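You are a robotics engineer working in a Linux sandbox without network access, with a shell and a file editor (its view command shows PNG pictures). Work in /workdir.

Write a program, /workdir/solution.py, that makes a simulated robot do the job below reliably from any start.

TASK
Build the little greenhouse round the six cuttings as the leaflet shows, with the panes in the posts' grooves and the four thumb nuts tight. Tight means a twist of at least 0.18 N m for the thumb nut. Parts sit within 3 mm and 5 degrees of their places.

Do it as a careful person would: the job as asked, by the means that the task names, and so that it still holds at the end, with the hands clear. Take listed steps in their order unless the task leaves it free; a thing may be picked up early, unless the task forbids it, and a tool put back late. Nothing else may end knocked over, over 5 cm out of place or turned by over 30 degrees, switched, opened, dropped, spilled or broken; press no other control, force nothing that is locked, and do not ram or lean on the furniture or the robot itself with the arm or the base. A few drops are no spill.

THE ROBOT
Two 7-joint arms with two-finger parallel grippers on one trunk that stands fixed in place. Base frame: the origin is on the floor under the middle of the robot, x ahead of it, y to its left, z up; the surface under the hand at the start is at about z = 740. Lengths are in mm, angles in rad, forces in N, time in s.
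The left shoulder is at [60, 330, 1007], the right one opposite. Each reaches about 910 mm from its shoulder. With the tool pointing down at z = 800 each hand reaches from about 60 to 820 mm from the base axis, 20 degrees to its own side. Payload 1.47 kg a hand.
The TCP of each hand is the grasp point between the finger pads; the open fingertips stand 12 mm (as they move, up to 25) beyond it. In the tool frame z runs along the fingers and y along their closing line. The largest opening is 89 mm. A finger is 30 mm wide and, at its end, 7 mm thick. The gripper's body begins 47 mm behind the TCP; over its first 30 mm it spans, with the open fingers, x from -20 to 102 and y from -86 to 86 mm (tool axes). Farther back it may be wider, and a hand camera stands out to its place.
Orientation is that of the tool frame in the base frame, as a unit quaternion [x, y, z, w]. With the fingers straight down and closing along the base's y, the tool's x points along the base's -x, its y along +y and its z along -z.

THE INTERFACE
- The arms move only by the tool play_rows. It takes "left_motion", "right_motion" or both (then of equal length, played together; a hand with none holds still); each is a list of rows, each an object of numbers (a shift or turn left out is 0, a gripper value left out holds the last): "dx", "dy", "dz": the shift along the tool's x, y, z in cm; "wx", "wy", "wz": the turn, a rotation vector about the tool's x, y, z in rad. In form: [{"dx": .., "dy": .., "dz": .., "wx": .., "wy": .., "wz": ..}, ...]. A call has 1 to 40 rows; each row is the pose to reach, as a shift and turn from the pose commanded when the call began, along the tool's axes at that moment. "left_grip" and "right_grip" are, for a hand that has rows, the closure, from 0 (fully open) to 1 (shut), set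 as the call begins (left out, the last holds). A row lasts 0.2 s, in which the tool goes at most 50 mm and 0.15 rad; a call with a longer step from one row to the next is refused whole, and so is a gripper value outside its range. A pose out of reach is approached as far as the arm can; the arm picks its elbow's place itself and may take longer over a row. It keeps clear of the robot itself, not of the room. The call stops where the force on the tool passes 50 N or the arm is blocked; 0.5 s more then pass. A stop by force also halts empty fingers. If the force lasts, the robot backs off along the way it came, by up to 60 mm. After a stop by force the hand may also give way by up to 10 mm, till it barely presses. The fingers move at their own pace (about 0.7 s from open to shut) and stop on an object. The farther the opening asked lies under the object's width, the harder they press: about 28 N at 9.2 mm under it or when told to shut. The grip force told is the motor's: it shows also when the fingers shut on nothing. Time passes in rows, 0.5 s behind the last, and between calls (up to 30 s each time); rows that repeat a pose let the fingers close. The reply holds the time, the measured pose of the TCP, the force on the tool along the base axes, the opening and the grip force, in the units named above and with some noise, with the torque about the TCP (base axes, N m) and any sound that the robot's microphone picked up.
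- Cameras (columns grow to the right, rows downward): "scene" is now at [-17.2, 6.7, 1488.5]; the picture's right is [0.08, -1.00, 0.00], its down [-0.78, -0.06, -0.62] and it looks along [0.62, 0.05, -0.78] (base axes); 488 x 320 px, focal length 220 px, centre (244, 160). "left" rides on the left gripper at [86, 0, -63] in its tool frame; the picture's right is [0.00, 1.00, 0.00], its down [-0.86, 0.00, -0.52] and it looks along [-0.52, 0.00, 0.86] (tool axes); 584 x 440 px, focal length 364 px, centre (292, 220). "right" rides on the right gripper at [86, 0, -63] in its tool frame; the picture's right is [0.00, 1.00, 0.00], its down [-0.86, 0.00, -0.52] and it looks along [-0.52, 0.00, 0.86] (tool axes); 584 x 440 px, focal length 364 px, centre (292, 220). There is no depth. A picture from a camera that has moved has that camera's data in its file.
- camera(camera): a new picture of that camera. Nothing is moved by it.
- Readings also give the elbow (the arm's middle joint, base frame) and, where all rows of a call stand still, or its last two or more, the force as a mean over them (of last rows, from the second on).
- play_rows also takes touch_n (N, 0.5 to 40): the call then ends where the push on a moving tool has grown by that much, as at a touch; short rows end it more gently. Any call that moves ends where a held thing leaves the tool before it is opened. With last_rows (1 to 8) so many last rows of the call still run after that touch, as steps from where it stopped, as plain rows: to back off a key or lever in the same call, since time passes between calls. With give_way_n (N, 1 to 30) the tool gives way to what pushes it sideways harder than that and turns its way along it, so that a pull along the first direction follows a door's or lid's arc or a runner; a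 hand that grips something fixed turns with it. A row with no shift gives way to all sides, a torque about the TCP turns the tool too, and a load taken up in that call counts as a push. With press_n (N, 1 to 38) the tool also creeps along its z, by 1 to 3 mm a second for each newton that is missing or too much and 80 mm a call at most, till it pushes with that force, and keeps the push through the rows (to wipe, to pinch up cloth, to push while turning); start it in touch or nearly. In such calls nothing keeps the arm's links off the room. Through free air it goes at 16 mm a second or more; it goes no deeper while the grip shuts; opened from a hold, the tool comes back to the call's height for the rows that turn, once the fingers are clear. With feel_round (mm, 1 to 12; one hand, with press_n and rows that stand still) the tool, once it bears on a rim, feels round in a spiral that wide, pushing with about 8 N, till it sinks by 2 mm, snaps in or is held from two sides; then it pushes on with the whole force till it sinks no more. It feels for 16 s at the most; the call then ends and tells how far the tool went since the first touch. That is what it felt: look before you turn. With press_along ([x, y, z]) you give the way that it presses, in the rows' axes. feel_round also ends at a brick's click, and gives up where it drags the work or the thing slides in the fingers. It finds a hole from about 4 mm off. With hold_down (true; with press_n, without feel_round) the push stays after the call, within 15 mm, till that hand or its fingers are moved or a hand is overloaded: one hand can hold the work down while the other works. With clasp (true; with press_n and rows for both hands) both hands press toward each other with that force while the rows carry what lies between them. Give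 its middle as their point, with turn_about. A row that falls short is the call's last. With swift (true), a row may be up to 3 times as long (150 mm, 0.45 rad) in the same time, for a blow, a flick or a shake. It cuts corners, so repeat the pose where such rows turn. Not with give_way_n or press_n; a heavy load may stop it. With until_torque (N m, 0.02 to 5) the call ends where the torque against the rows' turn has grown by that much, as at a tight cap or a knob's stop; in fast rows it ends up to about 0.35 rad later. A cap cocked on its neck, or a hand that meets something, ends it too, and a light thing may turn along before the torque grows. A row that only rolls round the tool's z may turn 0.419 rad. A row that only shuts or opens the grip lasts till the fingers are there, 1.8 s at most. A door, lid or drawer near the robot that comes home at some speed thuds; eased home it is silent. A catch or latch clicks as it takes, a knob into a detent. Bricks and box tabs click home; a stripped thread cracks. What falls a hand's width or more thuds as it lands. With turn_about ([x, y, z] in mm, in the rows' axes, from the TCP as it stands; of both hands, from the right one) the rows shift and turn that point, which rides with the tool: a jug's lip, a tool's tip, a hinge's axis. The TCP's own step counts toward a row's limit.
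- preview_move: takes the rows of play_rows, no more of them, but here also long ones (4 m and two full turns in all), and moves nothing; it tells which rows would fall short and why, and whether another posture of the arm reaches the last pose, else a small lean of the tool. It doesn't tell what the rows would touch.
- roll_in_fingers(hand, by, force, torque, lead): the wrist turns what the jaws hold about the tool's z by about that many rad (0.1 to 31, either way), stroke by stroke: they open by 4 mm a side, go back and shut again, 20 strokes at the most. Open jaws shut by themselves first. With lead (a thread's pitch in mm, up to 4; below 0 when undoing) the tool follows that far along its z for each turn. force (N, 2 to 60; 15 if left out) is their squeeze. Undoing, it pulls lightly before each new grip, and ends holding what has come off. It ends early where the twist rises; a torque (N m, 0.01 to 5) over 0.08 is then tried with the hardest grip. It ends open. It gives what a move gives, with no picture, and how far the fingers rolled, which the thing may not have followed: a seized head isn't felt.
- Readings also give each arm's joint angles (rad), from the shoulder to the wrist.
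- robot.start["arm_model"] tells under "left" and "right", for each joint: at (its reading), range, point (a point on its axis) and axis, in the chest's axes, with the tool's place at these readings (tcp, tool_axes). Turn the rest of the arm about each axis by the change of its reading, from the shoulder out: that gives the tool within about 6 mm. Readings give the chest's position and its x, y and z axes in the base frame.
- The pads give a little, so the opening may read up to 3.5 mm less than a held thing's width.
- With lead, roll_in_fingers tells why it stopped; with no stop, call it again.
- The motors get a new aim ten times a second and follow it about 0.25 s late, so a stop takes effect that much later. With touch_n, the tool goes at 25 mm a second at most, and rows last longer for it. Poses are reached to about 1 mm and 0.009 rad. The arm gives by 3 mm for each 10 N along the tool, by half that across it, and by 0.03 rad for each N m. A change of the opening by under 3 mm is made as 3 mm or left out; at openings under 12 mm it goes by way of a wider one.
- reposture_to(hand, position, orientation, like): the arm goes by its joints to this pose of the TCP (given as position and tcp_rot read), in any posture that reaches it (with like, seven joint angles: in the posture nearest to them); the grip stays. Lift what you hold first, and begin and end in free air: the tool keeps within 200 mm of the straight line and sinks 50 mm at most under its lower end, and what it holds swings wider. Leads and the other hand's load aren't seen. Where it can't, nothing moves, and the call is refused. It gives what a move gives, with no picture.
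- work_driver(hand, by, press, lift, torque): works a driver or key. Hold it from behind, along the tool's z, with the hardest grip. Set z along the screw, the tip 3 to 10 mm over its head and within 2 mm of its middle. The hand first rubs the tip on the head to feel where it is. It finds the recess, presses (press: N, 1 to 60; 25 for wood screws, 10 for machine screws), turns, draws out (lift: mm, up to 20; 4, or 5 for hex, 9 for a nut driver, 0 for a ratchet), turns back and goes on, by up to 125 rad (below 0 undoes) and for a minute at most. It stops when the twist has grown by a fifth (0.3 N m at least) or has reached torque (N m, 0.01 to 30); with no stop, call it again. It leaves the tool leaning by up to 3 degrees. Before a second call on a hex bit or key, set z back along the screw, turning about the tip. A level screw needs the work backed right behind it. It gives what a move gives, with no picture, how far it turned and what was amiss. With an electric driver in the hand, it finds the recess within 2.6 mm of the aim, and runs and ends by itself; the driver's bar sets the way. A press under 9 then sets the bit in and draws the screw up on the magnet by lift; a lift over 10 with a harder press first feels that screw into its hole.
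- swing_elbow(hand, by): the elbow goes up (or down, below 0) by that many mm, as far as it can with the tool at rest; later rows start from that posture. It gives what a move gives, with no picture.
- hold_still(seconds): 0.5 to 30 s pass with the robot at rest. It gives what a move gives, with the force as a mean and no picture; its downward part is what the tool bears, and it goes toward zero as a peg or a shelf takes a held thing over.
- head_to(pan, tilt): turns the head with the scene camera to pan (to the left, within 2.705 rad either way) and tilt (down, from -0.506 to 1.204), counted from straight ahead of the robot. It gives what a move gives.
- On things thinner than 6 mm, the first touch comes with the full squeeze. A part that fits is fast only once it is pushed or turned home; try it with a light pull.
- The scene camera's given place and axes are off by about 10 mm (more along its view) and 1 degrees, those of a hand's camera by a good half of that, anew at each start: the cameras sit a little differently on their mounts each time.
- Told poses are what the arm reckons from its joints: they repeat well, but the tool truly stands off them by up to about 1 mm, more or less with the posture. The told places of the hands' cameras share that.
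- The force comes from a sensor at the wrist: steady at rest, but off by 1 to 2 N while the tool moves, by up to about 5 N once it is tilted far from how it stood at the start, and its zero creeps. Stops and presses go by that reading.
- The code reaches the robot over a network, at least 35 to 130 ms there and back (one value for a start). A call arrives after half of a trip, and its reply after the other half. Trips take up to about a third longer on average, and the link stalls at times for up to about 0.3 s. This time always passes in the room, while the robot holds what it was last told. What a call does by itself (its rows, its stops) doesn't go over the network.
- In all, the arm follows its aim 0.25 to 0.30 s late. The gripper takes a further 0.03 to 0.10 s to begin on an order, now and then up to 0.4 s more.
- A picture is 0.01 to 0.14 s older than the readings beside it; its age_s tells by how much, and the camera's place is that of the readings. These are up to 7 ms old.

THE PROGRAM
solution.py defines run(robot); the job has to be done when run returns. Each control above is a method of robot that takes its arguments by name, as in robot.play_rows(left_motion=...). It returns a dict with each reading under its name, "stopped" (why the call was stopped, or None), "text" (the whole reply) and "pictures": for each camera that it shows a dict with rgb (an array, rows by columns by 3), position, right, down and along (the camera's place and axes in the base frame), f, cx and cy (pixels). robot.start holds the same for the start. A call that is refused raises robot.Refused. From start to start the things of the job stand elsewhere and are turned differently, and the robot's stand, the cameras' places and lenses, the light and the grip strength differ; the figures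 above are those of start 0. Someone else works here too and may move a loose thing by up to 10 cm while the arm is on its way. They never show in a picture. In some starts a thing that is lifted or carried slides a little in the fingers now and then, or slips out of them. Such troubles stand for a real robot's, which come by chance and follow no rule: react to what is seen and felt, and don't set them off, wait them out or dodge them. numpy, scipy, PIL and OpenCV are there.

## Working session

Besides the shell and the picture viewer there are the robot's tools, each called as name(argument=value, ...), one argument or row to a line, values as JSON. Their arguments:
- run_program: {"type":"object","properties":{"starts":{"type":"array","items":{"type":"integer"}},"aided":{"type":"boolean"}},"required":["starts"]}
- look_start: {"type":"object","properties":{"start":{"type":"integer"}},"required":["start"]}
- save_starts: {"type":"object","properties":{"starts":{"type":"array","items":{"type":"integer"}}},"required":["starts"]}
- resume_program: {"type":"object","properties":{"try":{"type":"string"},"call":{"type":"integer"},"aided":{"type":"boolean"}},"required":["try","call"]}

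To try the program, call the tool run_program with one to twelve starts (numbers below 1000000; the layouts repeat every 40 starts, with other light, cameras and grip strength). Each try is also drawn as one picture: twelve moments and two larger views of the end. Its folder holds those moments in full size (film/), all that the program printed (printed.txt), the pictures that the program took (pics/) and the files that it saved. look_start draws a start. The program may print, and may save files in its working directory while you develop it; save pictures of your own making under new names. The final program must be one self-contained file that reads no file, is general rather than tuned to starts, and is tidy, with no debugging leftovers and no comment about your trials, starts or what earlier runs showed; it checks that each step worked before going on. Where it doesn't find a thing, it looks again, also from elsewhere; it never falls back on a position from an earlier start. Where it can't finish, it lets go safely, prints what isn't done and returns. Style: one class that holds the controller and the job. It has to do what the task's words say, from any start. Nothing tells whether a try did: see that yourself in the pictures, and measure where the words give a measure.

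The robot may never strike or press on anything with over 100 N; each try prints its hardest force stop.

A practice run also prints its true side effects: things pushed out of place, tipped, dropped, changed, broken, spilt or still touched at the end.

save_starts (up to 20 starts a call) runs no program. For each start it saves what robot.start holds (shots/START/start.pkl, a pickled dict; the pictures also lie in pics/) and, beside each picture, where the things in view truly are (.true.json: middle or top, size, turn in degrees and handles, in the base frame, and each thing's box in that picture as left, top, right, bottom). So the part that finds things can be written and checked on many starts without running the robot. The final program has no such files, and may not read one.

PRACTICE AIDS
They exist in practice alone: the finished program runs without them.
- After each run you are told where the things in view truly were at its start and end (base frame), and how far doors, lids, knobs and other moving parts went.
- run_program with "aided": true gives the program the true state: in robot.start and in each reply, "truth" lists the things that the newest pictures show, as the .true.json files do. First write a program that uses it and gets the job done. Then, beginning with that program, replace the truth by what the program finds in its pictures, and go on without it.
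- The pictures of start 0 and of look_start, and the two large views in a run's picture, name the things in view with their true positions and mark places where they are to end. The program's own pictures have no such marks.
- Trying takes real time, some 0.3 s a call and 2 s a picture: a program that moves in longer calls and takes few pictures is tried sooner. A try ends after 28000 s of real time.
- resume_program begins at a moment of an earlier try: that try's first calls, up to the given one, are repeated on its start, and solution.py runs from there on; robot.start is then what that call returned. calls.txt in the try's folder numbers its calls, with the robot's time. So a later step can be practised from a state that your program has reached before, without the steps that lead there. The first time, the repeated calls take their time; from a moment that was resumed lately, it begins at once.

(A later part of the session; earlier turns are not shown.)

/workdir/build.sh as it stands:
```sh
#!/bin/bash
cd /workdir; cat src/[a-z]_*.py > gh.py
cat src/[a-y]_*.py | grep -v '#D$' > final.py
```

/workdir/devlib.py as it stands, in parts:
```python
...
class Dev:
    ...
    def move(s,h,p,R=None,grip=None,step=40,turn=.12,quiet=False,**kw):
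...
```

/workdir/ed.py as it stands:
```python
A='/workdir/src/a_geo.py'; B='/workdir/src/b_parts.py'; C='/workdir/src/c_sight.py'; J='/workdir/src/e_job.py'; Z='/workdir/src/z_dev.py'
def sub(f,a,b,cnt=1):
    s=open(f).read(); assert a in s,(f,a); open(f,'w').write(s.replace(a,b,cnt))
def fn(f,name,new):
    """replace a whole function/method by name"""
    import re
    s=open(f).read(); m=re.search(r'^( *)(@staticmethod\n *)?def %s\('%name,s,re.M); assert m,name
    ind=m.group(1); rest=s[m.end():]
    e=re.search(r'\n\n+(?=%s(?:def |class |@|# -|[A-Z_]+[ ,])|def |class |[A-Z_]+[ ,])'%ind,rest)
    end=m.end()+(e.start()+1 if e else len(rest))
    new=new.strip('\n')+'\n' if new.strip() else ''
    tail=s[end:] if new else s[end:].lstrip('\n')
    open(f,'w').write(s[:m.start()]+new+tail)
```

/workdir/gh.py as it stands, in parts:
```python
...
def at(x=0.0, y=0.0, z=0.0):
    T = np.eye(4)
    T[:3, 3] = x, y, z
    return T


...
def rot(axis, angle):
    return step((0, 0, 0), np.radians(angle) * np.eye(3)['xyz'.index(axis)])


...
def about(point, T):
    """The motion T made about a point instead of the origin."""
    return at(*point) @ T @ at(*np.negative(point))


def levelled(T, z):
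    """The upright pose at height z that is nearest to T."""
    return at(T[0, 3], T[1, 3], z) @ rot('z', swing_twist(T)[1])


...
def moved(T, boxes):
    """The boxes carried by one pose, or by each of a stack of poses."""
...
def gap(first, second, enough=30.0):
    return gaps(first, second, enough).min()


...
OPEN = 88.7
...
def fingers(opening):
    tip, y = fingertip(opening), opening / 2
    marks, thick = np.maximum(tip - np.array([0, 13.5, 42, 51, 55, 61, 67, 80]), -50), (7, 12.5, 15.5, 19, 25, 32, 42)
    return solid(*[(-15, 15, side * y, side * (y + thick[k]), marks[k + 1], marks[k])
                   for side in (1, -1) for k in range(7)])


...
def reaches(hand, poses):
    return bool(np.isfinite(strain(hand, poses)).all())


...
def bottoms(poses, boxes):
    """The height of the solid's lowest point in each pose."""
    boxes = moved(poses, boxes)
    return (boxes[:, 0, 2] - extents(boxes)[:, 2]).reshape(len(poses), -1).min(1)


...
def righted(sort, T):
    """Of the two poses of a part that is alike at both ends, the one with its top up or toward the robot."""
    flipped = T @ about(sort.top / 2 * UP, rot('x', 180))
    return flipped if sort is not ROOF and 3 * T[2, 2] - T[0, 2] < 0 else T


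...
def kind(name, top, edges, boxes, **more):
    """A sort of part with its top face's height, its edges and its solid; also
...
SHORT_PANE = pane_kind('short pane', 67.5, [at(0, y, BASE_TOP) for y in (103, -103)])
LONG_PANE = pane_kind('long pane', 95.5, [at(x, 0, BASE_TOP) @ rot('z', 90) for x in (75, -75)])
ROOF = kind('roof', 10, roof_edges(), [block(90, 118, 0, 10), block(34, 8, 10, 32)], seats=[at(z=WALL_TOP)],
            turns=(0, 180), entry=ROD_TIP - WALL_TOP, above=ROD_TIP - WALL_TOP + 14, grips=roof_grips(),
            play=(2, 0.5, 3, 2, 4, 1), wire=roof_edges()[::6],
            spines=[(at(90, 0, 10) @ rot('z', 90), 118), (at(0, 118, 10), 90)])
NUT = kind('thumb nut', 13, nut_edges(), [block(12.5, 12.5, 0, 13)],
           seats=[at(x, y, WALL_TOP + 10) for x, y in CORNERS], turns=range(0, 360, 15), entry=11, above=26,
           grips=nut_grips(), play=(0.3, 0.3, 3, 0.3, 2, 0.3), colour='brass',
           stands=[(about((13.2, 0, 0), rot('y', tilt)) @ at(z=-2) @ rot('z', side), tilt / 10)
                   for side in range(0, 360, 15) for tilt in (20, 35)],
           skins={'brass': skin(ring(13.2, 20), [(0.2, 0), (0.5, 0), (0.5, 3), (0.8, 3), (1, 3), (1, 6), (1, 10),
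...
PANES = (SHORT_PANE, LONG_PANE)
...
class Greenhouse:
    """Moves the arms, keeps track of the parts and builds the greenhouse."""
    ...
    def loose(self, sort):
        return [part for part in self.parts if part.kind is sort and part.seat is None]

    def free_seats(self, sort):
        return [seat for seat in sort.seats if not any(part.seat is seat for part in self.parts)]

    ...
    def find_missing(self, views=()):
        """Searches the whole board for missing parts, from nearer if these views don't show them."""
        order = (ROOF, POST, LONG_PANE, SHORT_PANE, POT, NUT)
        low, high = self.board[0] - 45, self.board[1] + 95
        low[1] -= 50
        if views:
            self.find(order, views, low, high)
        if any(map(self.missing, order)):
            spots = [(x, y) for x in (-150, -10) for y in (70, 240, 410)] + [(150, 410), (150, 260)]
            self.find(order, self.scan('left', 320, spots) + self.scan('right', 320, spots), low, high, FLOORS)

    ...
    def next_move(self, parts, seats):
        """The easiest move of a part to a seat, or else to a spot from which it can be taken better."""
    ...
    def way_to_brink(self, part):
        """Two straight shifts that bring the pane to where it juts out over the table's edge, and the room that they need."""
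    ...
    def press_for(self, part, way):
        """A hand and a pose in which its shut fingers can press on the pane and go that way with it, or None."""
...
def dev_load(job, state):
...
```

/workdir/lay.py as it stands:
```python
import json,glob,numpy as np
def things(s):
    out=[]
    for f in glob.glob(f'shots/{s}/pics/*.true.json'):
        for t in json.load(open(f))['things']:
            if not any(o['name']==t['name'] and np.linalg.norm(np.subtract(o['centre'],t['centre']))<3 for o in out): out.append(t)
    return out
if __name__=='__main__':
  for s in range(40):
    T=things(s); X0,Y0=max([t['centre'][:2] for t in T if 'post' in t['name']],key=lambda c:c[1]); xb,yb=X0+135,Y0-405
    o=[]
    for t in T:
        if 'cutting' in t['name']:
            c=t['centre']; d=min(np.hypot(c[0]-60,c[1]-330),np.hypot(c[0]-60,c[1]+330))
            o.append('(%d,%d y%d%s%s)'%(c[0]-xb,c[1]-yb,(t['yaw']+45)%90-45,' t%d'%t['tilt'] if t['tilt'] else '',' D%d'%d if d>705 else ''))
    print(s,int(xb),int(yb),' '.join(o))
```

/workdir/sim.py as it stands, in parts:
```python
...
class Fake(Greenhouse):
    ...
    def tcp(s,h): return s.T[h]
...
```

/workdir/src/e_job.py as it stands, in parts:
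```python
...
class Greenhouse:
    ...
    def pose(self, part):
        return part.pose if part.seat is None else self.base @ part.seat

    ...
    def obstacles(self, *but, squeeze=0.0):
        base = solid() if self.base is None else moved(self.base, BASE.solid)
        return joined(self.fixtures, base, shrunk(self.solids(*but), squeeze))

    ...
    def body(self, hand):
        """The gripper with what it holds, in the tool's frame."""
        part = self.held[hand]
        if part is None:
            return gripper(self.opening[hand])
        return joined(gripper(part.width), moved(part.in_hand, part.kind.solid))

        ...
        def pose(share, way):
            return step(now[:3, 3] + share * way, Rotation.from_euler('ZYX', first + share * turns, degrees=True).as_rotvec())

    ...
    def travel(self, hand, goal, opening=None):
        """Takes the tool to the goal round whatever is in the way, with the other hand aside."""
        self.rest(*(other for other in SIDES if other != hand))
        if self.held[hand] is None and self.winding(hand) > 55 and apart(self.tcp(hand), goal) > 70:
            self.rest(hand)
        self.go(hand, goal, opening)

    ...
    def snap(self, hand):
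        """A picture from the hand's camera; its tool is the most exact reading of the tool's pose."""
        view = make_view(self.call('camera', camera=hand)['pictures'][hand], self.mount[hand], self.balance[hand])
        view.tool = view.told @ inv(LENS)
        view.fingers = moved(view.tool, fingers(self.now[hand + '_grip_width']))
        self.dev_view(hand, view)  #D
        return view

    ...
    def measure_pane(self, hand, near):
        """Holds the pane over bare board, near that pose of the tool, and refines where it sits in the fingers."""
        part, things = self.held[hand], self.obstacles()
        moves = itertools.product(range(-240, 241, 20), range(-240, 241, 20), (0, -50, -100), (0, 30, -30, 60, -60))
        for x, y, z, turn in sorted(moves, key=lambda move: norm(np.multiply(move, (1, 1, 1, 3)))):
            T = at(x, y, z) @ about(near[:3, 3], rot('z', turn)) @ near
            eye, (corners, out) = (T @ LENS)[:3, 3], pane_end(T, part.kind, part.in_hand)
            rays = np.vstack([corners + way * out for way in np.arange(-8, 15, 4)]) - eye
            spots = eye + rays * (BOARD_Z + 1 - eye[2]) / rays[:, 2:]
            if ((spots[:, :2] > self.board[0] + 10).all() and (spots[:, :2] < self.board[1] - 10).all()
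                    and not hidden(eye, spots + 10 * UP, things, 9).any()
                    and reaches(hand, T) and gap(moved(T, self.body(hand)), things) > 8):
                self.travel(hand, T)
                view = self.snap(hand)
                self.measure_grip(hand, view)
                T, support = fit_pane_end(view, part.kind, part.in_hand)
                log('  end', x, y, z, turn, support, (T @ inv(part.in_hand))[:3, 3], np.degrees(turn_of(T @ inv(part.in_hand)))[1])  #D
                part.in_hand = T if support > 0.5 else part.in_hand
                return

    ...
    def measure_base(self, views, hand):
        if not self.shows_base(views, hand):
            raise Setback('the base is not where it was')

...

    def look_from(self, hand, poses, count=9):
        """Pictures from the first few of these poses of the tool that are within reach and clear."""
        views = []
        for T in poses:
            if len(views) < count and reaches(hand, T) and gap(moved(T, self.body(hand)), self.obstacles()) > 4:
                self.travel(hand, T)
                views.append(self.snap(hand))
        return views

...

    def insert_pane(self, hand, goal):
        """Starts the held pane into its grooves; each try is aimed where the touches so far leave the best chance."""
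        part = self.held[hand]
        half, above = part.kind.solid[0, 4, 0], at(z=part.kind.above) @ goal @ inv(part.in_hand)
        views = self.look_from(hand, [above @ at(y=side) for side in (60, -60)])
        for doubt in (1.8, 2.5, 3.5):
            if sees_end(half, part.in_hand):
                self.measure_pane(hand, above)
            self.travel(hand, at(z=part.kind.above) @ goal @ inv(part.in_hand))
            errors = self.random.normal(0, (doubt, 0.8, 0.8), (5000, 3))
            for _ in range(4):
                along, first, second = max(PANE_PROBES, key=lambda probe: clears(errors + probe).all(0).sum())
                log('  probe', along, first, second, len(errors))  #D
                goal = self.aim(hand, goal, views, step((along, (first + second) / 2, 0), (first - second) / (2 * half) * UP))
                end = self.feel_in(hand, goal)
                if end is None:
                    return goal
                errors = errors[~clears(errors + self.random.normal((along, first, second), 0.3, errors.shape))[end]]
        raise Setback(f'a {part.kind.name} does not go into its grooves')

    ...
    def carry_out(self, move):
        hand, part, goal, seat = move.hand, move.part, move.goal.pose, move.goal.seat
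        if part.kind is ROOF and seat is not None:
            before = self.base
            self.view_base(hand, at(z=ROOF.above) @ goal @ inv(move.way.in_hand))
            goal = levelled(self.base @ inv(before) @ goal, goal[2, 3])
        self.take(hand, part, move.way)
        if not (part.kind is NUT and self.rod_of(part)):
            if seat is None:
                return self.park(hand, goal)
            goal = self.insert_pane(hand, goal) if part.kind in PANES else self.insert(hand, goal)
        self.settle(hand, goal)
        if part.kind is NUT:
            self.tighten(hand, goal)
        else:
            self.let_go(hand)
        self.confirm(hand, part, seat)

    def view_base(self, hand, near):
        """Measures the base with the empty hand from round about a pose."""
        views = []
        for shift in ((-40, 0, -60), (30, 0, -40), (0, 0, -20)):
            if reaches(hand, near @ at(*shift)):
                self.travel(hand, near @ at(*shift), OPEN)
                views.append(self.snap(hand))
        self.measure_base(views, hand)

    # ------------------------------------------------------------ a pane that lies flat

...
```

```bash
cd /workdir; for s in 245 247 248 256; do echo == $s; grep -E "SETBACK|SLIP|stage|TRUE|enter blocked|stop |sound|BLOCKED" runs/044_start$s/log.txt | cut -c1-170; done
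```

```text
== 245
63 133s == stage 0 done; cpu 23
94 185s  stop play_rows stopped in row 6 (right hand): the held thing left the tool; the commanded pose is now the measured one
94 187s SLIP thumb nut [545.79 -55.1 769.39] since 4.30 from [520.02 48.1 749.53]
94 187s SETBACK a thumb nut slipped out
100 195s TRUE [([533.0, -7.0, 755.0], -15.0, 0)]
165 320s == stage 1 done; cpu 17
303 532s == stage 2 done; cpu 13
416 740s == stage 3 done; cpu 9
445 780s  enter blocked 0.84 [-1.2 0.1 2.5] at -67.21
550 960s  enter blocked 2.08 [-0.8 -2.7 3.7] at 94.69
563 975s  enter blocked 2.71 [0. -0.5 2.5] at 109.91
576 990s  enter blocked 2.11 [0.5 -0.2 3.5] at 93.00
588 1004s  enter blocked 2.18 [-0.4 -3. 2.7] at 106.96
670 1155s == stage 4 done; cpu 23
697 1200s == stage 5 done; cpu 4
720 1361s  stop roll_in_fingers the twist at the wrist rose to the torque asked for
746 1554s  stop roll_in_fingers the twist at the wrist rose to the torque asked for
772 1745s  stop roll_in_fingers the twist at the wrist rose to the torque asked for
797 1937s  stop roll_in_fingers the twist at the wrist rose to the torque asked for
800 1963s == stage 6 done; cpu 13
815 1993s == stage 7 done; cpu 0
== 247
102 200s == stage 0 done; cpu 25
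106 212s SETBACK a cutting is not where it was
110 218s TRUE [([516.0, 87.0, 791.0], 117.0, 0)]
171 314s == stage 1 done; cpu 4
274 481s SETBACK a cutting was not gripped
281 495s TRUE [([852.0, -289.0, 791.0], 133.0, 0)]
298 527s SETBACK a cutting was not gripped
305 540s TRUE [([853.0, -289.0, 791.0], 133.0, 0)]
356 634s == stage 2 done; cpu 18
455 807s == stage 3 done; cpu 9
608 1040s == stage 4 done; cpu 13
635 1082s == stage 5 done; cpu 3
657 1238s  stop roll_in_fingers the twist at the wrist rose to the torque asked for
683 1432s  stop roll_in_fingers the twist at the wrist rose to the torque asked for
710 1633s  stop roll_in_fingers the twist at the wrist rose to the torque asked for
753 1852s  stop roll_in_fingers the twist at the wrist rose to the torque asked for
756 1887s == stage 6 done; cpu 14
772 1917s == stage 7 done; cpu 0
== 248
103 212s == stage 0 done; cpu 26
117 235s == stage 1 done; cpu 1
252 461s == stage 2 done; cpu 22
357 648s == stage 3 done; cpu 10
507 880s == stage 4 done; cpu 15
533 920s == stage 5 done; cpu 3
556 1078s  stop roll_in_fingers the twist at the wrist rose to the torque asked for
599 1302s  stop roll_in_fingers the twist at the wrist rose to the torque asked for
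644 1537s  stop roll_in_fingers the twist at the wrist rose to the torque asked for
689 1766s  stop roll_in_fingers the twist at the wrist rose to the torque asked for
692 1802s == stage 6 done; cpu 20
707 1829s == stage 7 done; cpu 0
== 256
75 154s == stage 0 done; cpu 24
75 154s == stage 1 done; cpu 0
230 424s == stage 2 done; cpu 27
311 572s  stop play_rows stopped in row 11 (right hand): the held thing left the tool; the commanded pose is now the measured one
311 575s SLIP post [552.47 160.81 892.12] since 5.90 from [478.68 234.18 747.86]
311 575s SETBACK a post slipped out
318 589s TRUE [([544.0, 170.0, 799.0], 90.0, 0)]
352 656s == stage 3 done; cpu 11
523 935s == stage 4 done; cpu 16
552 978s == stage 5 done; cpu 3
575 1141s  stop roll_in_fingers the twist at the wrist rose to the torque asked for
604 1345s  stop roll_in_fingers the twist at the wrist rose to the torque asked for
648 1579s  stop roll_in_fingers the twist at the wrist rose to the torque asked for
692 1806s  stop roll_in_fingers the twist at the wrist rose to the torque asked for
695 1842s == stage 6 done; cpu 18
697 1848s == stage 7 done; cpu 0
```

View /workdir/runs/044_start245/film.png

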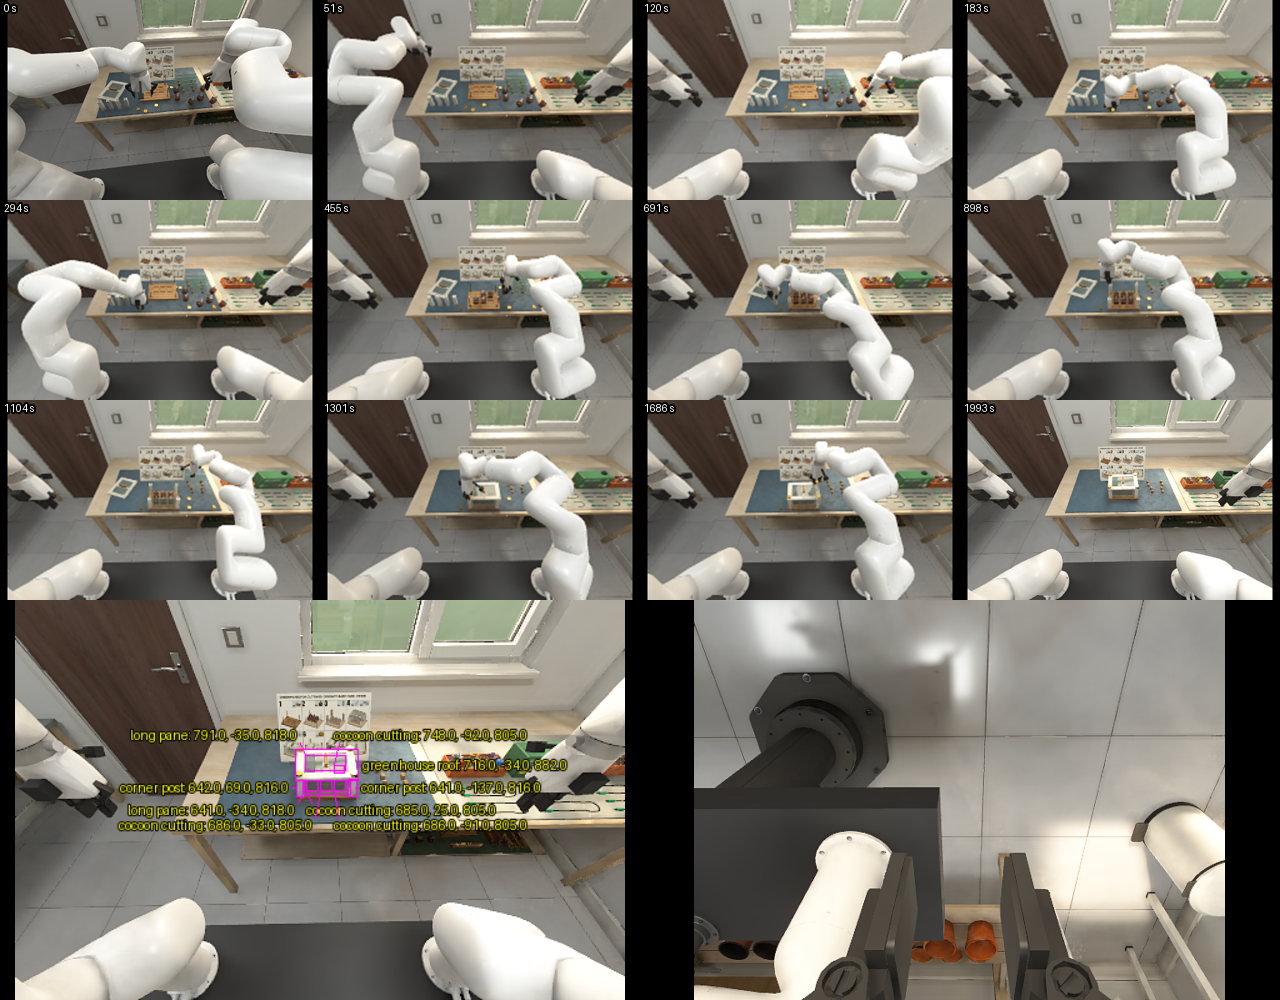

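```bash
cd /workdir && awk '$1>=520 && $1<=610' runs/044_start245/log.txt | grep -vE " base | off " | cut -c1-150; echo; awk '$1>=262 && $1<=330' runs/044_start247/log.txt | cut -c1-190
```

```text
521 909s  confirm short pane 0.61 [0. 0.03 0.88] [0.3 -0.28 0.2] err [-1.6 0.4 0.4] yaw 0 tilt 0/0
521 909s move long pane right seat lean 0 3.44 1.73 [177.13 -299.6 1.26] 0.12 [-74.99 0.96 22.47]
525 914s  measure long pane 0.69 0.69 [-0.52 -0.32 -0.28] err [-0.2 -0.3 0.5] yaw 0 tilt 0/0
528 919s  measure long pane 0.71 0.78 [0.07 -0.12 -0.38] err [-0.1 -0.5 0.1] yaw -0 tilt 0/0
529 920s  shut 3.20 [-0.68 0.34 -0.14] [-2.7, 0.7, 0.2]
530 920s  route low 24 harm 90 [36 46 56 106 156 156 136 149]
533 929s  route low 6 harm 234 [156 156]
535 932s  route low 17 harm 543 [150 100 50 26 36 49]
537 938s  grip long pane 0.70 [0. 0.04 0.] [0.13 0. 0.06]
537 938s  end 20 160 -100 -30 0.9229317 [0. -0. 0.5] -0.20
537 938s  route low 21 harm 413 [47 36 53 103 136 156 156]
538 946s  probe 0 0 0 5000
539 946s  groove 0.78 [0.19 -0.66 1.39]
539 946s  groove 0.72 [-0.44 0.05 1.19]
541 947s  groove 0.80 [0.07 -0.36 1.49]
541 947s  groove 0.71 [-0.02 0.16 1.1]
550 960s  enter blocked 2.08 [-0.8 -2.7 3.7] at 94.69
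551 961s  probe -2 0 0 1948
552 961s  groove 0.80 [-0.04 -0.28 1.54]
552 961s  groove 0.71 [0.01 0.36 1.2]
554 963s  groove 0.80 [-0. -0.32 1.57]
554 963s  groove 0.71 [-0.01 0.28 1.17]
563 975s  enter blocked 2.71 [0. -0.5 2.5] at 109.91
564 976s  probe 0 -1.20 0 987
565 976s  groove 0.77 [-0.08 -0.33 1.62]
565 976s  groove 0.71 [-0.08 0.27 1.17]
567 978s  groove 0.80 [0.09 -0.28 1.5]
567 978s  groove 0.71 [0.16 0.37 1.19]
576 990s  enter blocked 2.11 [0.5 -0.2 3.5] at 93.00
577 992s  probe 0 1.20 0 660
578 992s  groove 0.80 [-0.03 -0.33 1.52]
578 992s  groove 0.71 [-0.08 0.26 1.13]
580 993s  groove 0.80 [-0.01 -0.3 1.56]
580 993s  groove 0.71 [0.02 0.31 1.17]
588 1004s  enter blocked 2.18 [-0.4 -3. 2.7] at 106.96
589 1006s  route low 23 harm 476 [146 156 146 103 53 16 36 48]
592 1015s  grip long pane 0.60 [0. -0.02 -0.] [-0.08 0. 0.01]
592 1015s  end 20 160 -100 -30 0.98565525 [-0.5 0. -1.] 3.00
592 1015s  route low 18 harm 358 [45 37 86 136 156 156]
593 1021s  probe 0 0 0 5000
594 1021s  groove 0.80 [0.04 -0.29 1.55]
594 1021s  groove 0.70 [0.06 0.32 1.18]
596 1022s  groove 0.76 [-0.02 -0.35 1.54]
596 1022s  groove 0.70 [0.01 0.31 1.21]
607 1038s  enter free
608 1043s  touched touch@23 3.79 [0.1, 1.1, 0.0]
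609 1045s  press 0 0 3.50 [-0.4 -1.3 -0.2] [0.2, 1.9, 2.2]
610 1046s  touched touch@2 3.31 [0.1, 0.9, 0.6]

263 465s  enter None 5.71 [-0.4, 0.3, -0.8]
264 466s  touched None -0.41 [-1.3, -0.3, 4.8]
265 468s  press 0 0 -0.41 [-0.4 -0.2 0.] [0.4, 0.6, 2.4]
268 471s  base 0.56 [0.07 0.14 0.17] [599.98 65.33 748.21] 0.04
268 471s  confirm cutting 0.51 [0.04 1.11 -0.2] [0.06 -0.38 -0.13] err [0.1 -0.5 -0.7] yaw -0 tilt 0/0
268 471s move cutting right park 0 lean 20 11.12 4.86 [252.22 -354.31 0.76] 0.04 [-99.22 -212.78 0.79]
270 476s  measure cutting 0.66 0.66 [-0.01 0.05 0.03] err [0.2 0. 0.] yaw -0 tilt 0/0
273 480s  measure cutting 0.63 0.66 [0.18 0.26 -0.28] err [0.3 0.3 -0.3] yaw -0 tilt 0/0
274 481s  shut 58.90 [0.59 0.1 0.22] [0.5, 0.8, -0.2]
274 481s SETBACK a cutting was not gripped
281 495s  base 0.68 [-1. 0.07 1.1] [598.98 65.4 749.31] -0.11
281 495s TRUE [([852.0, -289.0, 791.0], 133.0, 0)]
292 515s  standing cutting 0.52 True
292 515s  add cutting True [253.14 -354.26 -0.25] 0.04 err [0.1 0.1 0.1] yaw 0 tilt 0/0
292 515s move cutting right park 0 lean 20 12.07 7.75 [253.14 -354.26 -0.25] 0.04 [-98.21 -212.85 -0.31]
294 521s  measure cutting 0.79 0.79 [0.29 0.25 -0.15] err [0.4 0.4 -0.1] yaw 0 tilt 0/0
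297 525s  measure cutting 0.68 0.60 [0.21 -0.21 -0.42] err [0.5 0.2 -0.5] yaw 0 tilt 0/0
298 527s  shut 62.10 [-0.32 -0.59 -0.01] [0.8, 1.1, 2.2]
298 527s SETBACK a cutting was not gripped
305 540s  base 0.68 [-0.01 -0.12 0.01] [598.96 65.27 749.32] -0.13
305 540s TRUE [([853.0, -289.0, 791.0], 133.0, 0)]
306 544s  unwind left [2.81 -35.01 -24.98 126.28 -13.92 86.12 -17.42]
317 562s  standing cutting 0.53 True
317 562s  add cutting True [253.62 -354.93 -0.29] 0.03 err [-0.4 -0.7 0.] yaw -0 tilt 0/0
317 562s move cutting right park 0 lean 25 12.26 6.86 [253.62 -354.93 -0.29] 0.03 [-98.2 -212.72 -0.32]
318 568s  unwind right [-148.11 47.38 139. 124.79 -28.88 94.02 -0.92]
321 576s  measure cutting 0.80 0.80 [0.27 0.08 0.01] err [-0.1 -0.6 0.] yaw -0 tilt 0/0
324 580s  measure cutting 0.66 0.56 [0.14 0.05 -0.25] err [-0.1 -0.5 -0.2] yaw -0 tilt 0/0
326 582s  shut 48.80 [-0.03 -1.01 -0.42] [1.8, 1.0, 2.0]
327 582s  route low 26 harm 77 [30 83 116 116 116 116 66 16 16]
330 592s  grip cutting 0.18 [-0.2 -0.09 -1.33] [0.06 -3.44 0.88]
330 592s  off [1.28 3.99 18.27] [3.88 -0.17 -1.11]
```

```bash
cd /workdir && grep -H SLIP runs/*/log.txt | cut -c6-160; for f in runs/0[2-4]*/log.txt; do echo -n "$(echo $f | cut -c6-17):$(grep -c ' shut ' $f) "; done
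```

```text
021_start32/log.txt:468 1232s SLIP thumb nut [390.34 -3.69 798.86] since 6.20 from [422.34 -10.08 749.62]
023_start122/log.txt:612 1041s SLIP thumb nut [744.06 319.04 902.25] since 3.60 from [743.94 320.13 749.74]
023_start148/log.txt:813 1710s SLIP thumb nut [358.96 407.35 780.38] since 2.00 from [358.52 407.64 747.96]
027_start122/log.txt:273 443s SLIP post [607.67 335.94 889.52] since 4.20 from [579.35 407.86 748.5]
027_start122/log.txt:563 872s SLIP roof [603.09 63.12 893.59] since 1.70 from [602.63 63.23 866.15]
027_start148/log.txt:207 356s SLIP cutting [436.28 -210.3 782.54] since 7.00 from [458.45 -205.48 766.73]
027_start148/log.txt:277 479s SLIP post [470.37 129.88 906.35] since 5.20 from [429.39 469.62 749.38]
027_start148/log.txt:528 882s SLIP roof [608.06 455.14 913.64] since 3.40 from [608.79 454.52 749.39]
029_start148/log.txt:289 449s SLIP long pane [624.59 -196.95 939.69] since 4.40 from [639.82 -227.4 748.23]
031_start148/log.txt:353 535s SLIP long pane [621.9 -179.9 896.8] since 4.00 from [640.26 -213.4 748.49]
032_start164/log.txt:230 392s SLIP thumb nut [513.69 95.48 859.46] since 3.80 from [512.8 97.75 748.62]
032_start164/log.txt:636 1073s SLIP short pane [704.49 -333.72 941.14] since 4.80 from [744.92 -333.47 748.52]
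032_start166/log.txt:442 747s SLIP short pane [695.62 -182.59 780.7] since 2.00 from [695.01 -183.34 748.42]
032_start178/log.txt:282 504s SLIP cutting [554.25 -86.94 906.37] since 6.70 from [535.38 -371.04 748.37]
037_start211/log.txt:147 254s SLIP cutting [596.36 -104.93 806.61] since 6.00 from [556.19 -195.54 748.41]
044_start245/log.txt:94 187s SLIP thumb nut [545.79 -55.1 769.39] since 4.30 from [520.02 48.1 749.53]
044_start256/log.txt:311 575s SLIP post [552.47 160.81 892.12] since 5.90 from [478.68 234.18 747.86]
020_start32/:5 021_start32/:10 022_start104:0 022_start106:0 022_start108:0 022_start116:0 022_start117:0 022_start80/:0 022_start83/:0 023_start120:5 023_start121:10 023_start122:23 023_start148:26 024_start120:17 024_start121:2 024_start122:13 024_start148:18 027_start120:23 027_start121:24 027_start122:21 027_start148:24 028_start121:0 029_start148:8 030_start122:1 031_start148:13 032_start163:25 032_start164:18 032_start166:27 032_start178:11 033_start163:1 034_start163:0 035_start163:6 037_start211:15 038_start211:0 039_start211:0 040_start211:0 041_start211:0 042_start211:0 043_start211:0 044_start245:25 044_start247:26 044_start248:24 044_start256:24 
```

```bash
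cd /workdir && ls runs/036_start211 | head -20; tail -5 runs/036_start211/printed.txt; tail -12 runs/036_start211/calls.txt | cut -c1-150; cat exp.py | head -80
```

```text
calls.txt
film
film.png
pics
printed.txt
solution.py
Setback: no hand can take the next part
Stopped: no hand can take the next part
Not done: 1 x long pane
Not done: 1 x roof
Not done: 4 x thumb nut
671 1172.8 s camera
672 1175.8 s play_rows
673 1175.8 s camera
674 1183.6 s play_rows
675 1183.7 s camera
676 1186.5 s play_rows
677 1186.5 s camera
678 1194.8 s play_rows
679 1194.8 s camera
680 1197.8 s play_rows
681 1197.9 s camera
682 1205.9 s play_rows
from gh import *
import gh
def truth(name,near):
    ts=[t for t in DEV.truth if name in t['name']]
    return min(ts,key=lambda t:norm(np.array(t['centre'])-near))
def drop(job,hand):
    part=job.held[hand]; job.held[hand]=None; part.pose=job.tcp(hand)@part.in_hand
    job.play(hand,[job.tcp(hand)]*2,opening=part.width+14); part.lost=True
    return part
def e1(job):
    mv=job.next_move(job.loose(SHORT_PANE),job.free_seats(SHORT_PANE)); hand,part=mv.hand,mv.part
    job.take(hand,part,mv.way); job.lift(hand)
    T=at(630,-290,BOARD_Z+10)@rot('z',15)@levelled(at(*-part.pose[:3,3])@part.pose,0)@rot('x',5)
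    job.travel(hand,T@inv(part.in_hand)); drop(job,hand); job.back_off(hand)
    place=np.array([630,-290,770.])
    views=job.look_round(place,340); job.dev_study(SHORT_PANE,place,views)
    print(truth('short pane',place))
def flat(t):
    return at(*t['centre'][:2],BOARD_Z+1.5)@rot('z',t['yaw'])@rot('x',90)@at(z=-47)
def e2(job):
    hand='right'; part=[p for p in job.parts if p.lost][0]
    c=np.array([636.,-291,752]); part.pose=flat(dict(centre=c,yaw=-89))
    T=at(*c)@at(15,0,fingertip(50)+8)@DOWN
    job.travel(hand,at(z=20)@T,50)
    print(job.shift(hand,-35*UP,4,touch_n=3)[:20],job.tcp(hand)[:3,3],job.now['right_wrist_force'])
    job.shift(hand,(-60,0,0),8,press_n=5); print(job.tcp(hand)[:3,3],job.now['right_wrist_force'])
    job.snap(hand); print(truth('short pane',c))
    s=job.tcp(hand)
    job.play(hand,[s@rot('z',a) for a in (3,6,9,12,15,18,18)],s,press_n=5); job.snap(hand); print(truth('short pane',c))
    s=job.tcp(hand)
    job.play(hand,[s@rot('z',-a) for a in (3,6,9,12,15,18,18)],s,press_n=5); job.snap(hand); print(truth('short pane',c))
    job.shift(hand,(-55,0,0),8,press_n=5); print(job.tcp(hand)[:3,3],job.now['right_wrist_force'])
    job.shift(hand,60*UP,10); job.snap(hand); t=truth('short pane',c); print(t)
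    part.pose=flat(t); part.lost=False
    if part.pose[0,2]>0: part.pose=part.pose@about((0,0,47),rot('x',180))
    mv=job.plan(part,job.seat_goals(SHORT_PANE,job.free_seats(SHORT_PANE)),60)
    print(mv and (mv.cost,mv.hand,mv.way.lean,mv.way.cost,(part.pose@mv.way.tool)))
def e3(job):
    job.board[0][0]=510.3
    for p in job.loose(SHORT_PANE):
        if tilt_of(p.pose)>1 or abs(p.pose[0,3]-700)>3: p.pose=at(533,-291,750); p.lost=True
    print([(p.pose[:3,3],p.lost) for p in job.loose(SHORT_PANE)])
    job.upset=True

def e10(job):
    job.now = job.robot.start
    h = 'right'; job.opening[h] = 0
    def say(t): log(t, job.tcp(h)[:3, 3], job.now[h + '_wrist_force'], job.now[h + '_wrist_torque'], job.now[h + '_grip_width'])
    say('start')
    def side():
        point = np.array([524, 165, 870.]); T = at(*point) @ rot('z', -25) @ rot('y', -48) @ at(z=200) @ NADIR @ inv(LENS)
        log('reach', reaches('left', T)); job.go('left', T, OPEN); job.snap('left')
    job.snap(h)
    for k in range(12):
        job.shift(h, -2 * UP, 2); job.call('hold_still', seconds=0.5); say('step %d' % k)
        if k in (3, 7): job.snap(h)
    job.snap(h)
    job.shift(h, 24 * UP, 3); say('up'); job.snap(h)
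    for k in range(2):
        log(job.shift(h, -18.5 * UP, 1.5, touch_n=3)); say('fast'); job.shift(h, 18 * UP, 3); say('up')

def e11(job):
    job.now = job.robot.start
    h = 'right'; job.opening[h] = 0
    part = min(job.loose(LONG_PANE), key=lambda p: p.pose[0, 3]); job.held[h] = part; part.width = 3
    part.in_hand = at(-30, 0, 0) @ at(z=99.3) @ rot('x', 180)
    home = job.tcp(h); goal = at(z=-95 - 13) @ home @ part.in_hand
    log(goal)
    for dx, dy in ((0, 0), (-1, 0), (3, 0), (-2, 0), (1, 2), (1, -2), (1, -3), (4, 1), (1, 3)):
        job.nudge(h, job.tcp(h), at(dx, dy) @ home, np.zeros(3))
        ok = job.feel_in(h, goal)
        log('RESULT', dx, dy, ok)
        job.nudge(h, job.tcp(h), at(z=home[2, 3] - job.tcp(h)[2, 3]) @ job.tcp(h), np.zeros(3))
        job.snap(h)

def e12(job):
    job.now = job.robot.start
    h = 'right'; job.opening[h] = 0
    for p, seat in zip(job.loose(SHORT_PANE), SHORT_PANE.seats): p.seat = seat
    part = min(job.loose(LONG_PANE), key=lambda p: p.pose[0, 3]); job.held[h] = part; part.width = 3
```

```bash
cd /workdir && python3 - <<'E'
from ed import *
sub(J,'''        """Holds the pane over bare board, near that pose of the tool, and refines where it sits in the fingers."""
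        part, things = self.held[hand], self.obstacles()
        moves = itertools.product(range(-240, 241, 20), range(-240, 241, 20), (0, -50, -100), (0, 30, -30, 60, -60))
        for x, y, z, turn in sorted(moves, key=lambda move: norm(np.multiply(move, (1, 1, 1, 3)))):
            T = at(x, y, z) @ about(near[:3, 3], rot('z', turn)) @ near
''','''        """Holds the pane over bare board on its way to that pose of the tool, and refines where it sits in the fingers."""
        part, things, here = self.held[hand], self.obstacles(), (self.tcp(hand) - near)[:3, 3]
        moves = np.array([*itertools.product(*[range(-300, 301, 20)] * 2, (0, -50, -100), (0, 30, -30, 60, -60))])
        detours = norm(moves[:, :3] - here, axis=1) + 1.3 * norm(moves[:, :3], axis=1) + 2 * abs(moves[:, 3])
        for x, y, z, turn in moves[np.argsort(detours)[:6000]]:
            T = at(x, y, z) @ about(near[:3, 3], rot('z', turn)) @ near
''')
sub(J,'''    def insert_pane(self, hand, goal):''','''    def insert_pane(self, hand, goal, views):''')
sub(J,'''        views = self.look_from(hand, [above @ at(y=side) for side in (60, -60)])
        for doubt''','''        for doubt''')
sub(J,'''        if part.kind is ROOF and seat is not None:
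            before = self.base
            self.view_base(hand, at(z=ROOF.above) @ goal @ inv(move.way.in_hand))
            goal = levelled(self.base @ inv(before) @ goal, goal[2, 3])
''','''        if part.kind in (*PANES, ROOF) and seat is not None:
            before, above = self.base, at(z=part.kind.above) @ goal @ inv(move.way.in_hand)
            shifts = ((-40, 0, -60), (30, 0, -40), (0, 0, -20)) if part.kind is ROOF else ((0, 60, 0), (0, -60, 0))
            views = self.look_from(hand, [above @ at(*shift) for shift in shifts], opening=OPEN)
            self.measure_base(views, hand)
            goal = levelled(self.base @ inv(before) @ goal, goal[2, 3])
''')
sub(J,"self.insert_pane(hand, goal) if","self.insert_pane(hand, goal, views) if")
sub(J,'''    def view_base(self, hand, near):
        """Measures the base with the empty hand from round about a pose."""
        views = []
        for shift in ((-40, 0, -60), (30, 0, -40), (0, 0, -20)):
            if reaches(hand, near @ at(*shift)):
                self.travel(hand, near @ at(*shift), OPEN)
                views.append(self.snap(hand))
        self.measure_base(views, hand)

''','')
sub(J,'''    def look_from(self, hand, poses, count=9):''','''    def look_from(self, hand, poses, count=9, opening=None):''')
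sub(J,'''gap(moved(T, self.body(hand)), self.obstacles()) > 4:
                self.travel(hand, T)''','''gap(moved(T, self.body(hand)), self.obstacles()) > 4:
                self.travel(hand, T, opening)''')
E
grep -n "def fit(" -A45 src/c_sight.py; cat sim.py | head -80
```

```text
74:def fit(views, edges, T, slack, blockers, reaches_px=(8, 5, 3, 2), prior=None):
75-    """The pose near T at which the edges lie on the pictures' edges, and the share of them that do.
76-
77-    slack is how far the pose may be from the prior, along (mm) and about (degrees) its own axes.
78-    """
79-    prior = T if prior is None else prior
80-    stiffness = np.diag(1 / (np.array(slack) * np.repeat([1, np.pi / 180], 3)) ** 2)
81-    hits = total = 0
82-    for reach in reaches_px:
83-        sights = [s for s in (find_edges(view, edges, T, blockers, reach) for view in views) if s]
84-        for scale in np.linspace(0.5, 0.25, 4) * reach:
85-            off = inv(prior) @ T
86-            normal, pull = stiffness.copy(), stiffness @ np.r_[off[:3, 3], turn_of(off)]
87-            hits = total = 0
88-            for s in sights:
89-                pixels, depth = project(s.view, carry(T, s.local))
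90-                misses = dot(pixels, s.across)[:, None] - s.found
91-                weights = s.strength / (1 + (misses / scale) ** 2) ** 2
92-                best = np.arange(len(misses)), weights.argmax(1)
93-                miss, weight = misses[best], weights[best]
94-                rate = np.c_[s.across * s.view.f, -dot(s.across, pixels - s.view.centre)] / depth[:, None]
95-                rate = rate @ s.view.pose[:3, :3].T @ T[:3, :3]
96-                rate = np.c_[rate, np.cross(s.local, rate)]
97-                normal += rate.T @ (rate * weight[:, None])
98-                pull += rate.T @ (weight * miss)
99-                hits += (s.strength[best] * (abs(miss) < 1.0)).sum()
100-                total += len(miss)
101-            change = -np.linalg.solve(normal, pull)
102-            T = T @ step(change[:3], change[3:])
103-    return T, hits / max(total, 20)
104-
105-
106-def fit_seated(views, sort, goal, blockers):
107-    """The pose of a part that is in or just over its place, and its support."""
108-    slack = (0.5, 0.5, 4, 1, 1, 3) if sort is NUT else (1.5, 1.5, 4, 3, 3, 5)
109-    fits = [fit(views, sort.edges, goal @ at(z=z), slack, blockers, (5, 3, 2)) for z in (0, 4, 8, 12)]
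110-    return max(fits, key=lambda found: found[1] - 0.005 * apart(found[0], goal))
111-
112-
113-def sits(off):
114-    """Whether a part that is off its place by this pose counts as seated."""
115-    return norm(off[:3, 3]) < 2.8 and np.degrees(norm(turn_of(off))) < 4
116-
117-
118-def fit_held(view, sort, in_hand, slack):
119-    """The pose in the tool's frame at which a held part shows best, if it has slid or turned or not."""
import sys,time,gh
from gh import *
from lay import things
class Fake(Greenhouse):
    def __init__(s,n):
        s.T={h:at(330,500*SIDES[h],1080)@DOWN for h in SIDES}
        super().__init__(SimpleNamespace(start={})); s.out=[]
        T=things(n); X0,Y0=max([t['centre'][:2] for t in T if 'post' in t['name']],key=lambda c:c[1]); xb,yb=X0+135,Y0-405
        s.base=s.base_home=at(xb,yb,749); low=np.array([xb-204,yb-450.]); high=np.array([xb+300,yb+450.]); s.board=low,high
        beside = [(low[0], high[0], y, y + way * 400, TABLE_Z, TABLE_Z + height) for way, rim in ((-1, low[1]), (1, high[1])) for y, height in ((rim + 95 * way, 68), (rim + 120 * way, 110))]
        s.fixtures=joined(furniture(low,high),moved(at(xb+152,yb,749)@rot('y',20),solid((-2,150,-212,212,-20,235))))
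        for t in T:
            k=[k for k in STEPS if k.name in t['name']]
            if not k: continue
            k=k[0]; y=t['yaw']; r=(y+45)%90-45
            R=rot('z',y-90*(k is ROOF))
            if t['tilt']: R=rot('y',-t['tilt']) if k is NUT else rot('z',r)@rot('x',t['tilt']) if t['tilt']>45 else rot('x',t['tilt'])@rot('z',r)
            P=at(*t['centre'])@R@at(z=-t['size'][2]/2)
            if not t['tilt']: P[2,3]=749
            s.parts.append(SimpleNamespace(kind=k,pose=P,seat=None,lost=False,parked=0,in_hand=None,width=None))
            if k in PANES: s.holders.append(P); s.fixtures=joined(s.fixtures,moved(P,solid(*[block(8,10,0,22,q*k.solid[0,4,0]*2/3) for q in (1,-1)])))
        while len(s.loose(NUT))<4:
            P=at(xb+s.random.uniform(-190,100),yb+s.random.uniform(-440,440),749) if len(s.loose(NUT))<3 else at(xb+s.random.uniform(-20,100),yb-s.random.uniform(150,190),749)
            if gap(moved(at(z=3)@P,NUT.solid),s.obstacles())>2.9 and gap(moved(P,NUT.solid),joined(s.solids(),moved(s.base,BASE.solid)))>12: s.parts.append(SimpleNamespace(kind=NUT,pose=P,seat=None,lost=False,parked=0,in_hand=None,width=None))
        s.out.append('%d (%d,%d)'%(n,xb,yb))
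    def tcp(s,h): return s.T[h]
    def winding(s,h): return 0
    def roll(s,h): return arm_state(h,s.T[h])[2][0]
    def play(s,h,poses,start=None,opening=None,**k):
        if opening: s.opening[h]=opening
        poses=list(poses)
        if poses: s.T[h]=poses[-1]
    def dev_setback(s,t): raise RuntimeError(t)
    def next_move(s,a,b):
        if len(s.out)>22: raise Setback('loop')
        return super().next_move(a,b)
    def carry_out(s,m):
        h,p,w,g=m.hand,m.part,m.way,m.goal
        s.travel(h,p.pose@w.tool@at(z=-BACK_OFF),s.opening_for(p,w)); sk=np.degrees(norm(turn_of(w.in_hand@w.tool)))
        s.T[h]=p.pose@w.tool; s.held[h],p.in_hand,p.width=p,w.in_hand,w.width
        s.travel(h,at(z=g.above if g.seat is not None else 16)@g.pose@inv(w.in_hand)); s.held[h]=None; p.seat=g.seat; p.pose=g.pose if g.seat is not None or tilt_of(g.pose)>45 else levelled(g.pose,BOARD_Z); p.parked+=g.seat is None
        s.T[h]=g.pose@inv(w.in_hand)@at(z=-BACK_OFF); s.opening[h]=w.width+RELEASE
        if g.seat is None or m.cost>6 or abs(w.lean)>15 or sk>1 or p.kind in PANES+(ROOF,):
            s.out.append('%s%s%s%d%s:%.0f'%({'cutting':'c','post':'p','short pane':'S','long pane':'L','roof':'R','thumb nut':'n'}[p.kind.name],('_' if tilt_of(g.pose)>45 else '*%d'%tilt_of(g.pose)) if g.seat is None else '',h[0],w.lean,'~%d'%round(sk) if sk>1 else '',m.cost))
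    def slide_base(s,goal,grips,ease=0):
        h,w=s.pinch_for(goal,grips); s.out.append('drag%d'%apart(goal,s.base)); 
        if gap(moved([at(z=3)@goal,at(z=3,x=(goal-s.base)[0,3]/2)@s.base],BASE.solid),s.solids(*[p for p in s.parts if p.seat is not None]))<3: s.out.append('HIT!')
        s.base=goal
import os
if not os.environ.get('V'): gh.log=gh.print=lambda *a:None
def main():
  for n in (map(int,sys.argv[1:]) if sys.argv[1:] else range(40)):
    j=Fake(n); t=time.time()
    try:
        for st in j.stages()[1:-1]: st()
    except (Setback,RuntimeError) as e: j.out.append('FAIL '+str(e))
    print(' '.join(j.out),'%.0fs'%(time.time()-t),flush=True)
if __name__=='__main__': main()
```

```bash
cd /workdir && python3 - <<'E'
from ed import *
sub(J,'''            self.measure_base(views, hand)
            goal = levelled(self.base @ inv(before) @ goal, goal[2, 3])
        self.take''','''            if views:
                self.measure_base(views, hand)
            goal = levelled(self.base @ inv(before) @ goal, goal[2, 3])
        self.take''')
E
./build.sh; python3 - <<'E'
import gh
from gh import *
j=Greenhouse(SimpleNamespace(start={})); dev_load(j,'runs/037_start211/state3.pkl')
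print(j.base[:3,3],j.base_home[:3,3],j.board)
for p in j.parts: print(p.kind.name,j.pose(p)[:3,3],p.seat is not None)
E
ls runs/036_start211/pics | tail -30 | tr '\n' ' '; cat m.py | head -30
```

```text
[600.28  65.93 749.3 ] [613.43  65.58 749.  ] (array([ 409.53, -378.42]), array([965.43, 513.58]))
roof [645.17 365.7  749.18] False
post [525.11 -36.93 766.38] True
post [675.44 168.83 766.22] True
post [525.44 169.07 766.12] True
post [675.11 -37.17 766.49] True
long pane [ 688.59 -233.25  748.69] False
long pane [ 734.28 -233.63  749.07] False
short pane [ 643.86 -233.46  749.03] False
short pane [ 598.57 -233.72  749.02] False
cutting [631.27  65.9  763.32] True
cutting [569.18   8.   763.36] True
cutting [569.37 124.   763.21] True
cutting [569.27  66.   763.28] True
thumb nut [455.86  66.8  749.2 ] False
thumb nut [458.16 217.51 749.44] False
thumb nut [412.91 208.61 749.07] False
thumb nut [408.48  28.02 748.11] False
cutting [631.18   7.9  763.4 ] True
cutting [631.37 123.9  763.25] True
708_left.json 708_left.png 710_left.json 710_left.png 712_left.json 712_left.png 714_left.json 714_left.png 717_left.json 717_left.png 719_left.json 719_left.png 721_left.json 721_left.png 723_left.json 723_left.png 725_left.json 725_left.png 727_left.json 727_left.png 729_left.json 729_left.png 731_left.json 731_left.png 733_left.json 733_left.png 735_left.json 735_left.png 737_left.json 737_left.png import sys,glob,cv2,numpy as np
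run=glob.glob('/workdir/runs/%03d_*%s'%(int(sys.argv[1].split(':')[0]),sys.argv[1].split(':')[1] if ':' in sys.argv[1] else ''))[0]; ims=[]
for a in sys.argv[2:]:
    f=(sorted(glob.glob(run+'/o%03d_*.jpg'%int(a[1:]))) if a[0]=='o' else [])or sorted(glob.glob(run+'/pics/%03d_*.png'%int(a.lstrip('o'))))
    if not f: f=[min(glob.glob(run+'/o*.jpg'),key=lambda p:abs(int(p.split('/')[-1][1:].split('_')[0])-int(a[1:])))] if a[0]=='o' else [min(glob.glob(run+'/pics/*.png'),key=lambda p:abs(int(p.split('/')[-1].split('_')[0])-int(a)))]
    im=cv2.imread(f[0]); im=cv2.resize(im,(584,440)); cv2.putText(im,a,(4,16),0,.55,(0,255,255),2); ims.append(im)
c=3 if len(ims)!=4 else 2
while len(ims)%c and len(ims)>c: ims.append(0*ims[0])
cv2.imwrite('/workdir/v/a.png',np.vstack([np.hstack(ims[i:i+c]) for i in range(0,len(ims),c)]))
```

```bash
cd /workdir && python3 m.py 36:211 714 719 725 731 && ls v
```

```text
a.png
b.png
c.png
m0.png
m16.png
m24.png
m32.png
m8.png
s0_left.png
s0_right.png
s0_scene.png
s1_left.png
s1_right.png
s1_scene.png
```

View /workdir/v/a.png

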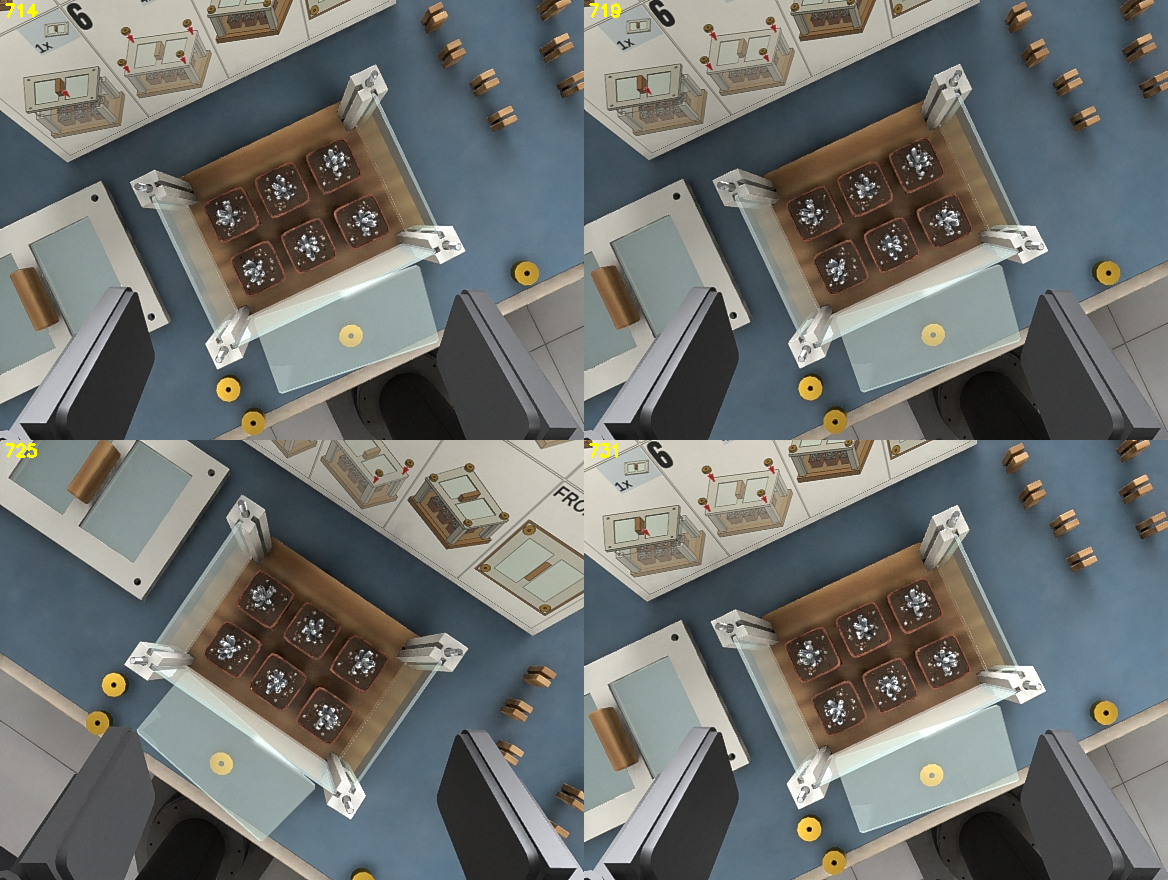

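```bash
cd /workdir && cat > t13.py <<'E'
import gh,time
from gh import *
j=Greenhouse(SimpleNamespace(start={})); dev_load(j,'runs/037_start211/state3.pkl')
for p,s in zip(j.loose(SHORT_PANE),SHORT_PANE.seats): p.seat=s
j.loose(LONG_PANE)[0].seat=LONG_PANE.seats[1]
p=j.loose(LONG_PANE)[0]
j.loose(NUT)[3].pose=at(440,-110,749)
p.pose=righted(LONG_PANE,at(463,67,766)@rot('y',-20)@rot('z',90-7)@rot('x',90)@at(z=-47))
print(p.pose, bottoms(p.pose[None],p.kind.solid))
t=time.time(); print(j.next_move([p],j.free_seats(LONG_PANE)),time.time()-t)
t=time.time(); way,room=j.way_to_brink(p); print(way,time.time()-t)
if way is not None:
  nuts=[nut for nut in j.loose(NUT) if gap(moved(nut.pose, NUT.solid), room) < 6]; print([n.pose[:3,3] for n in nuts])
  print(j.next_move(nuts,[])); print(j.press_for(p,way))
E
python3 t13.py
```

```text
[[  0.11  -0.34   0.93 419.16]
 [  0.99   0.    -0.12  72.73]
 [  0.04   0.94   0.34 750.04]
 [  0.     0.     0.     1.  ]] [744.65]
None 0.8502941131591797
None 13.725030183792114
```

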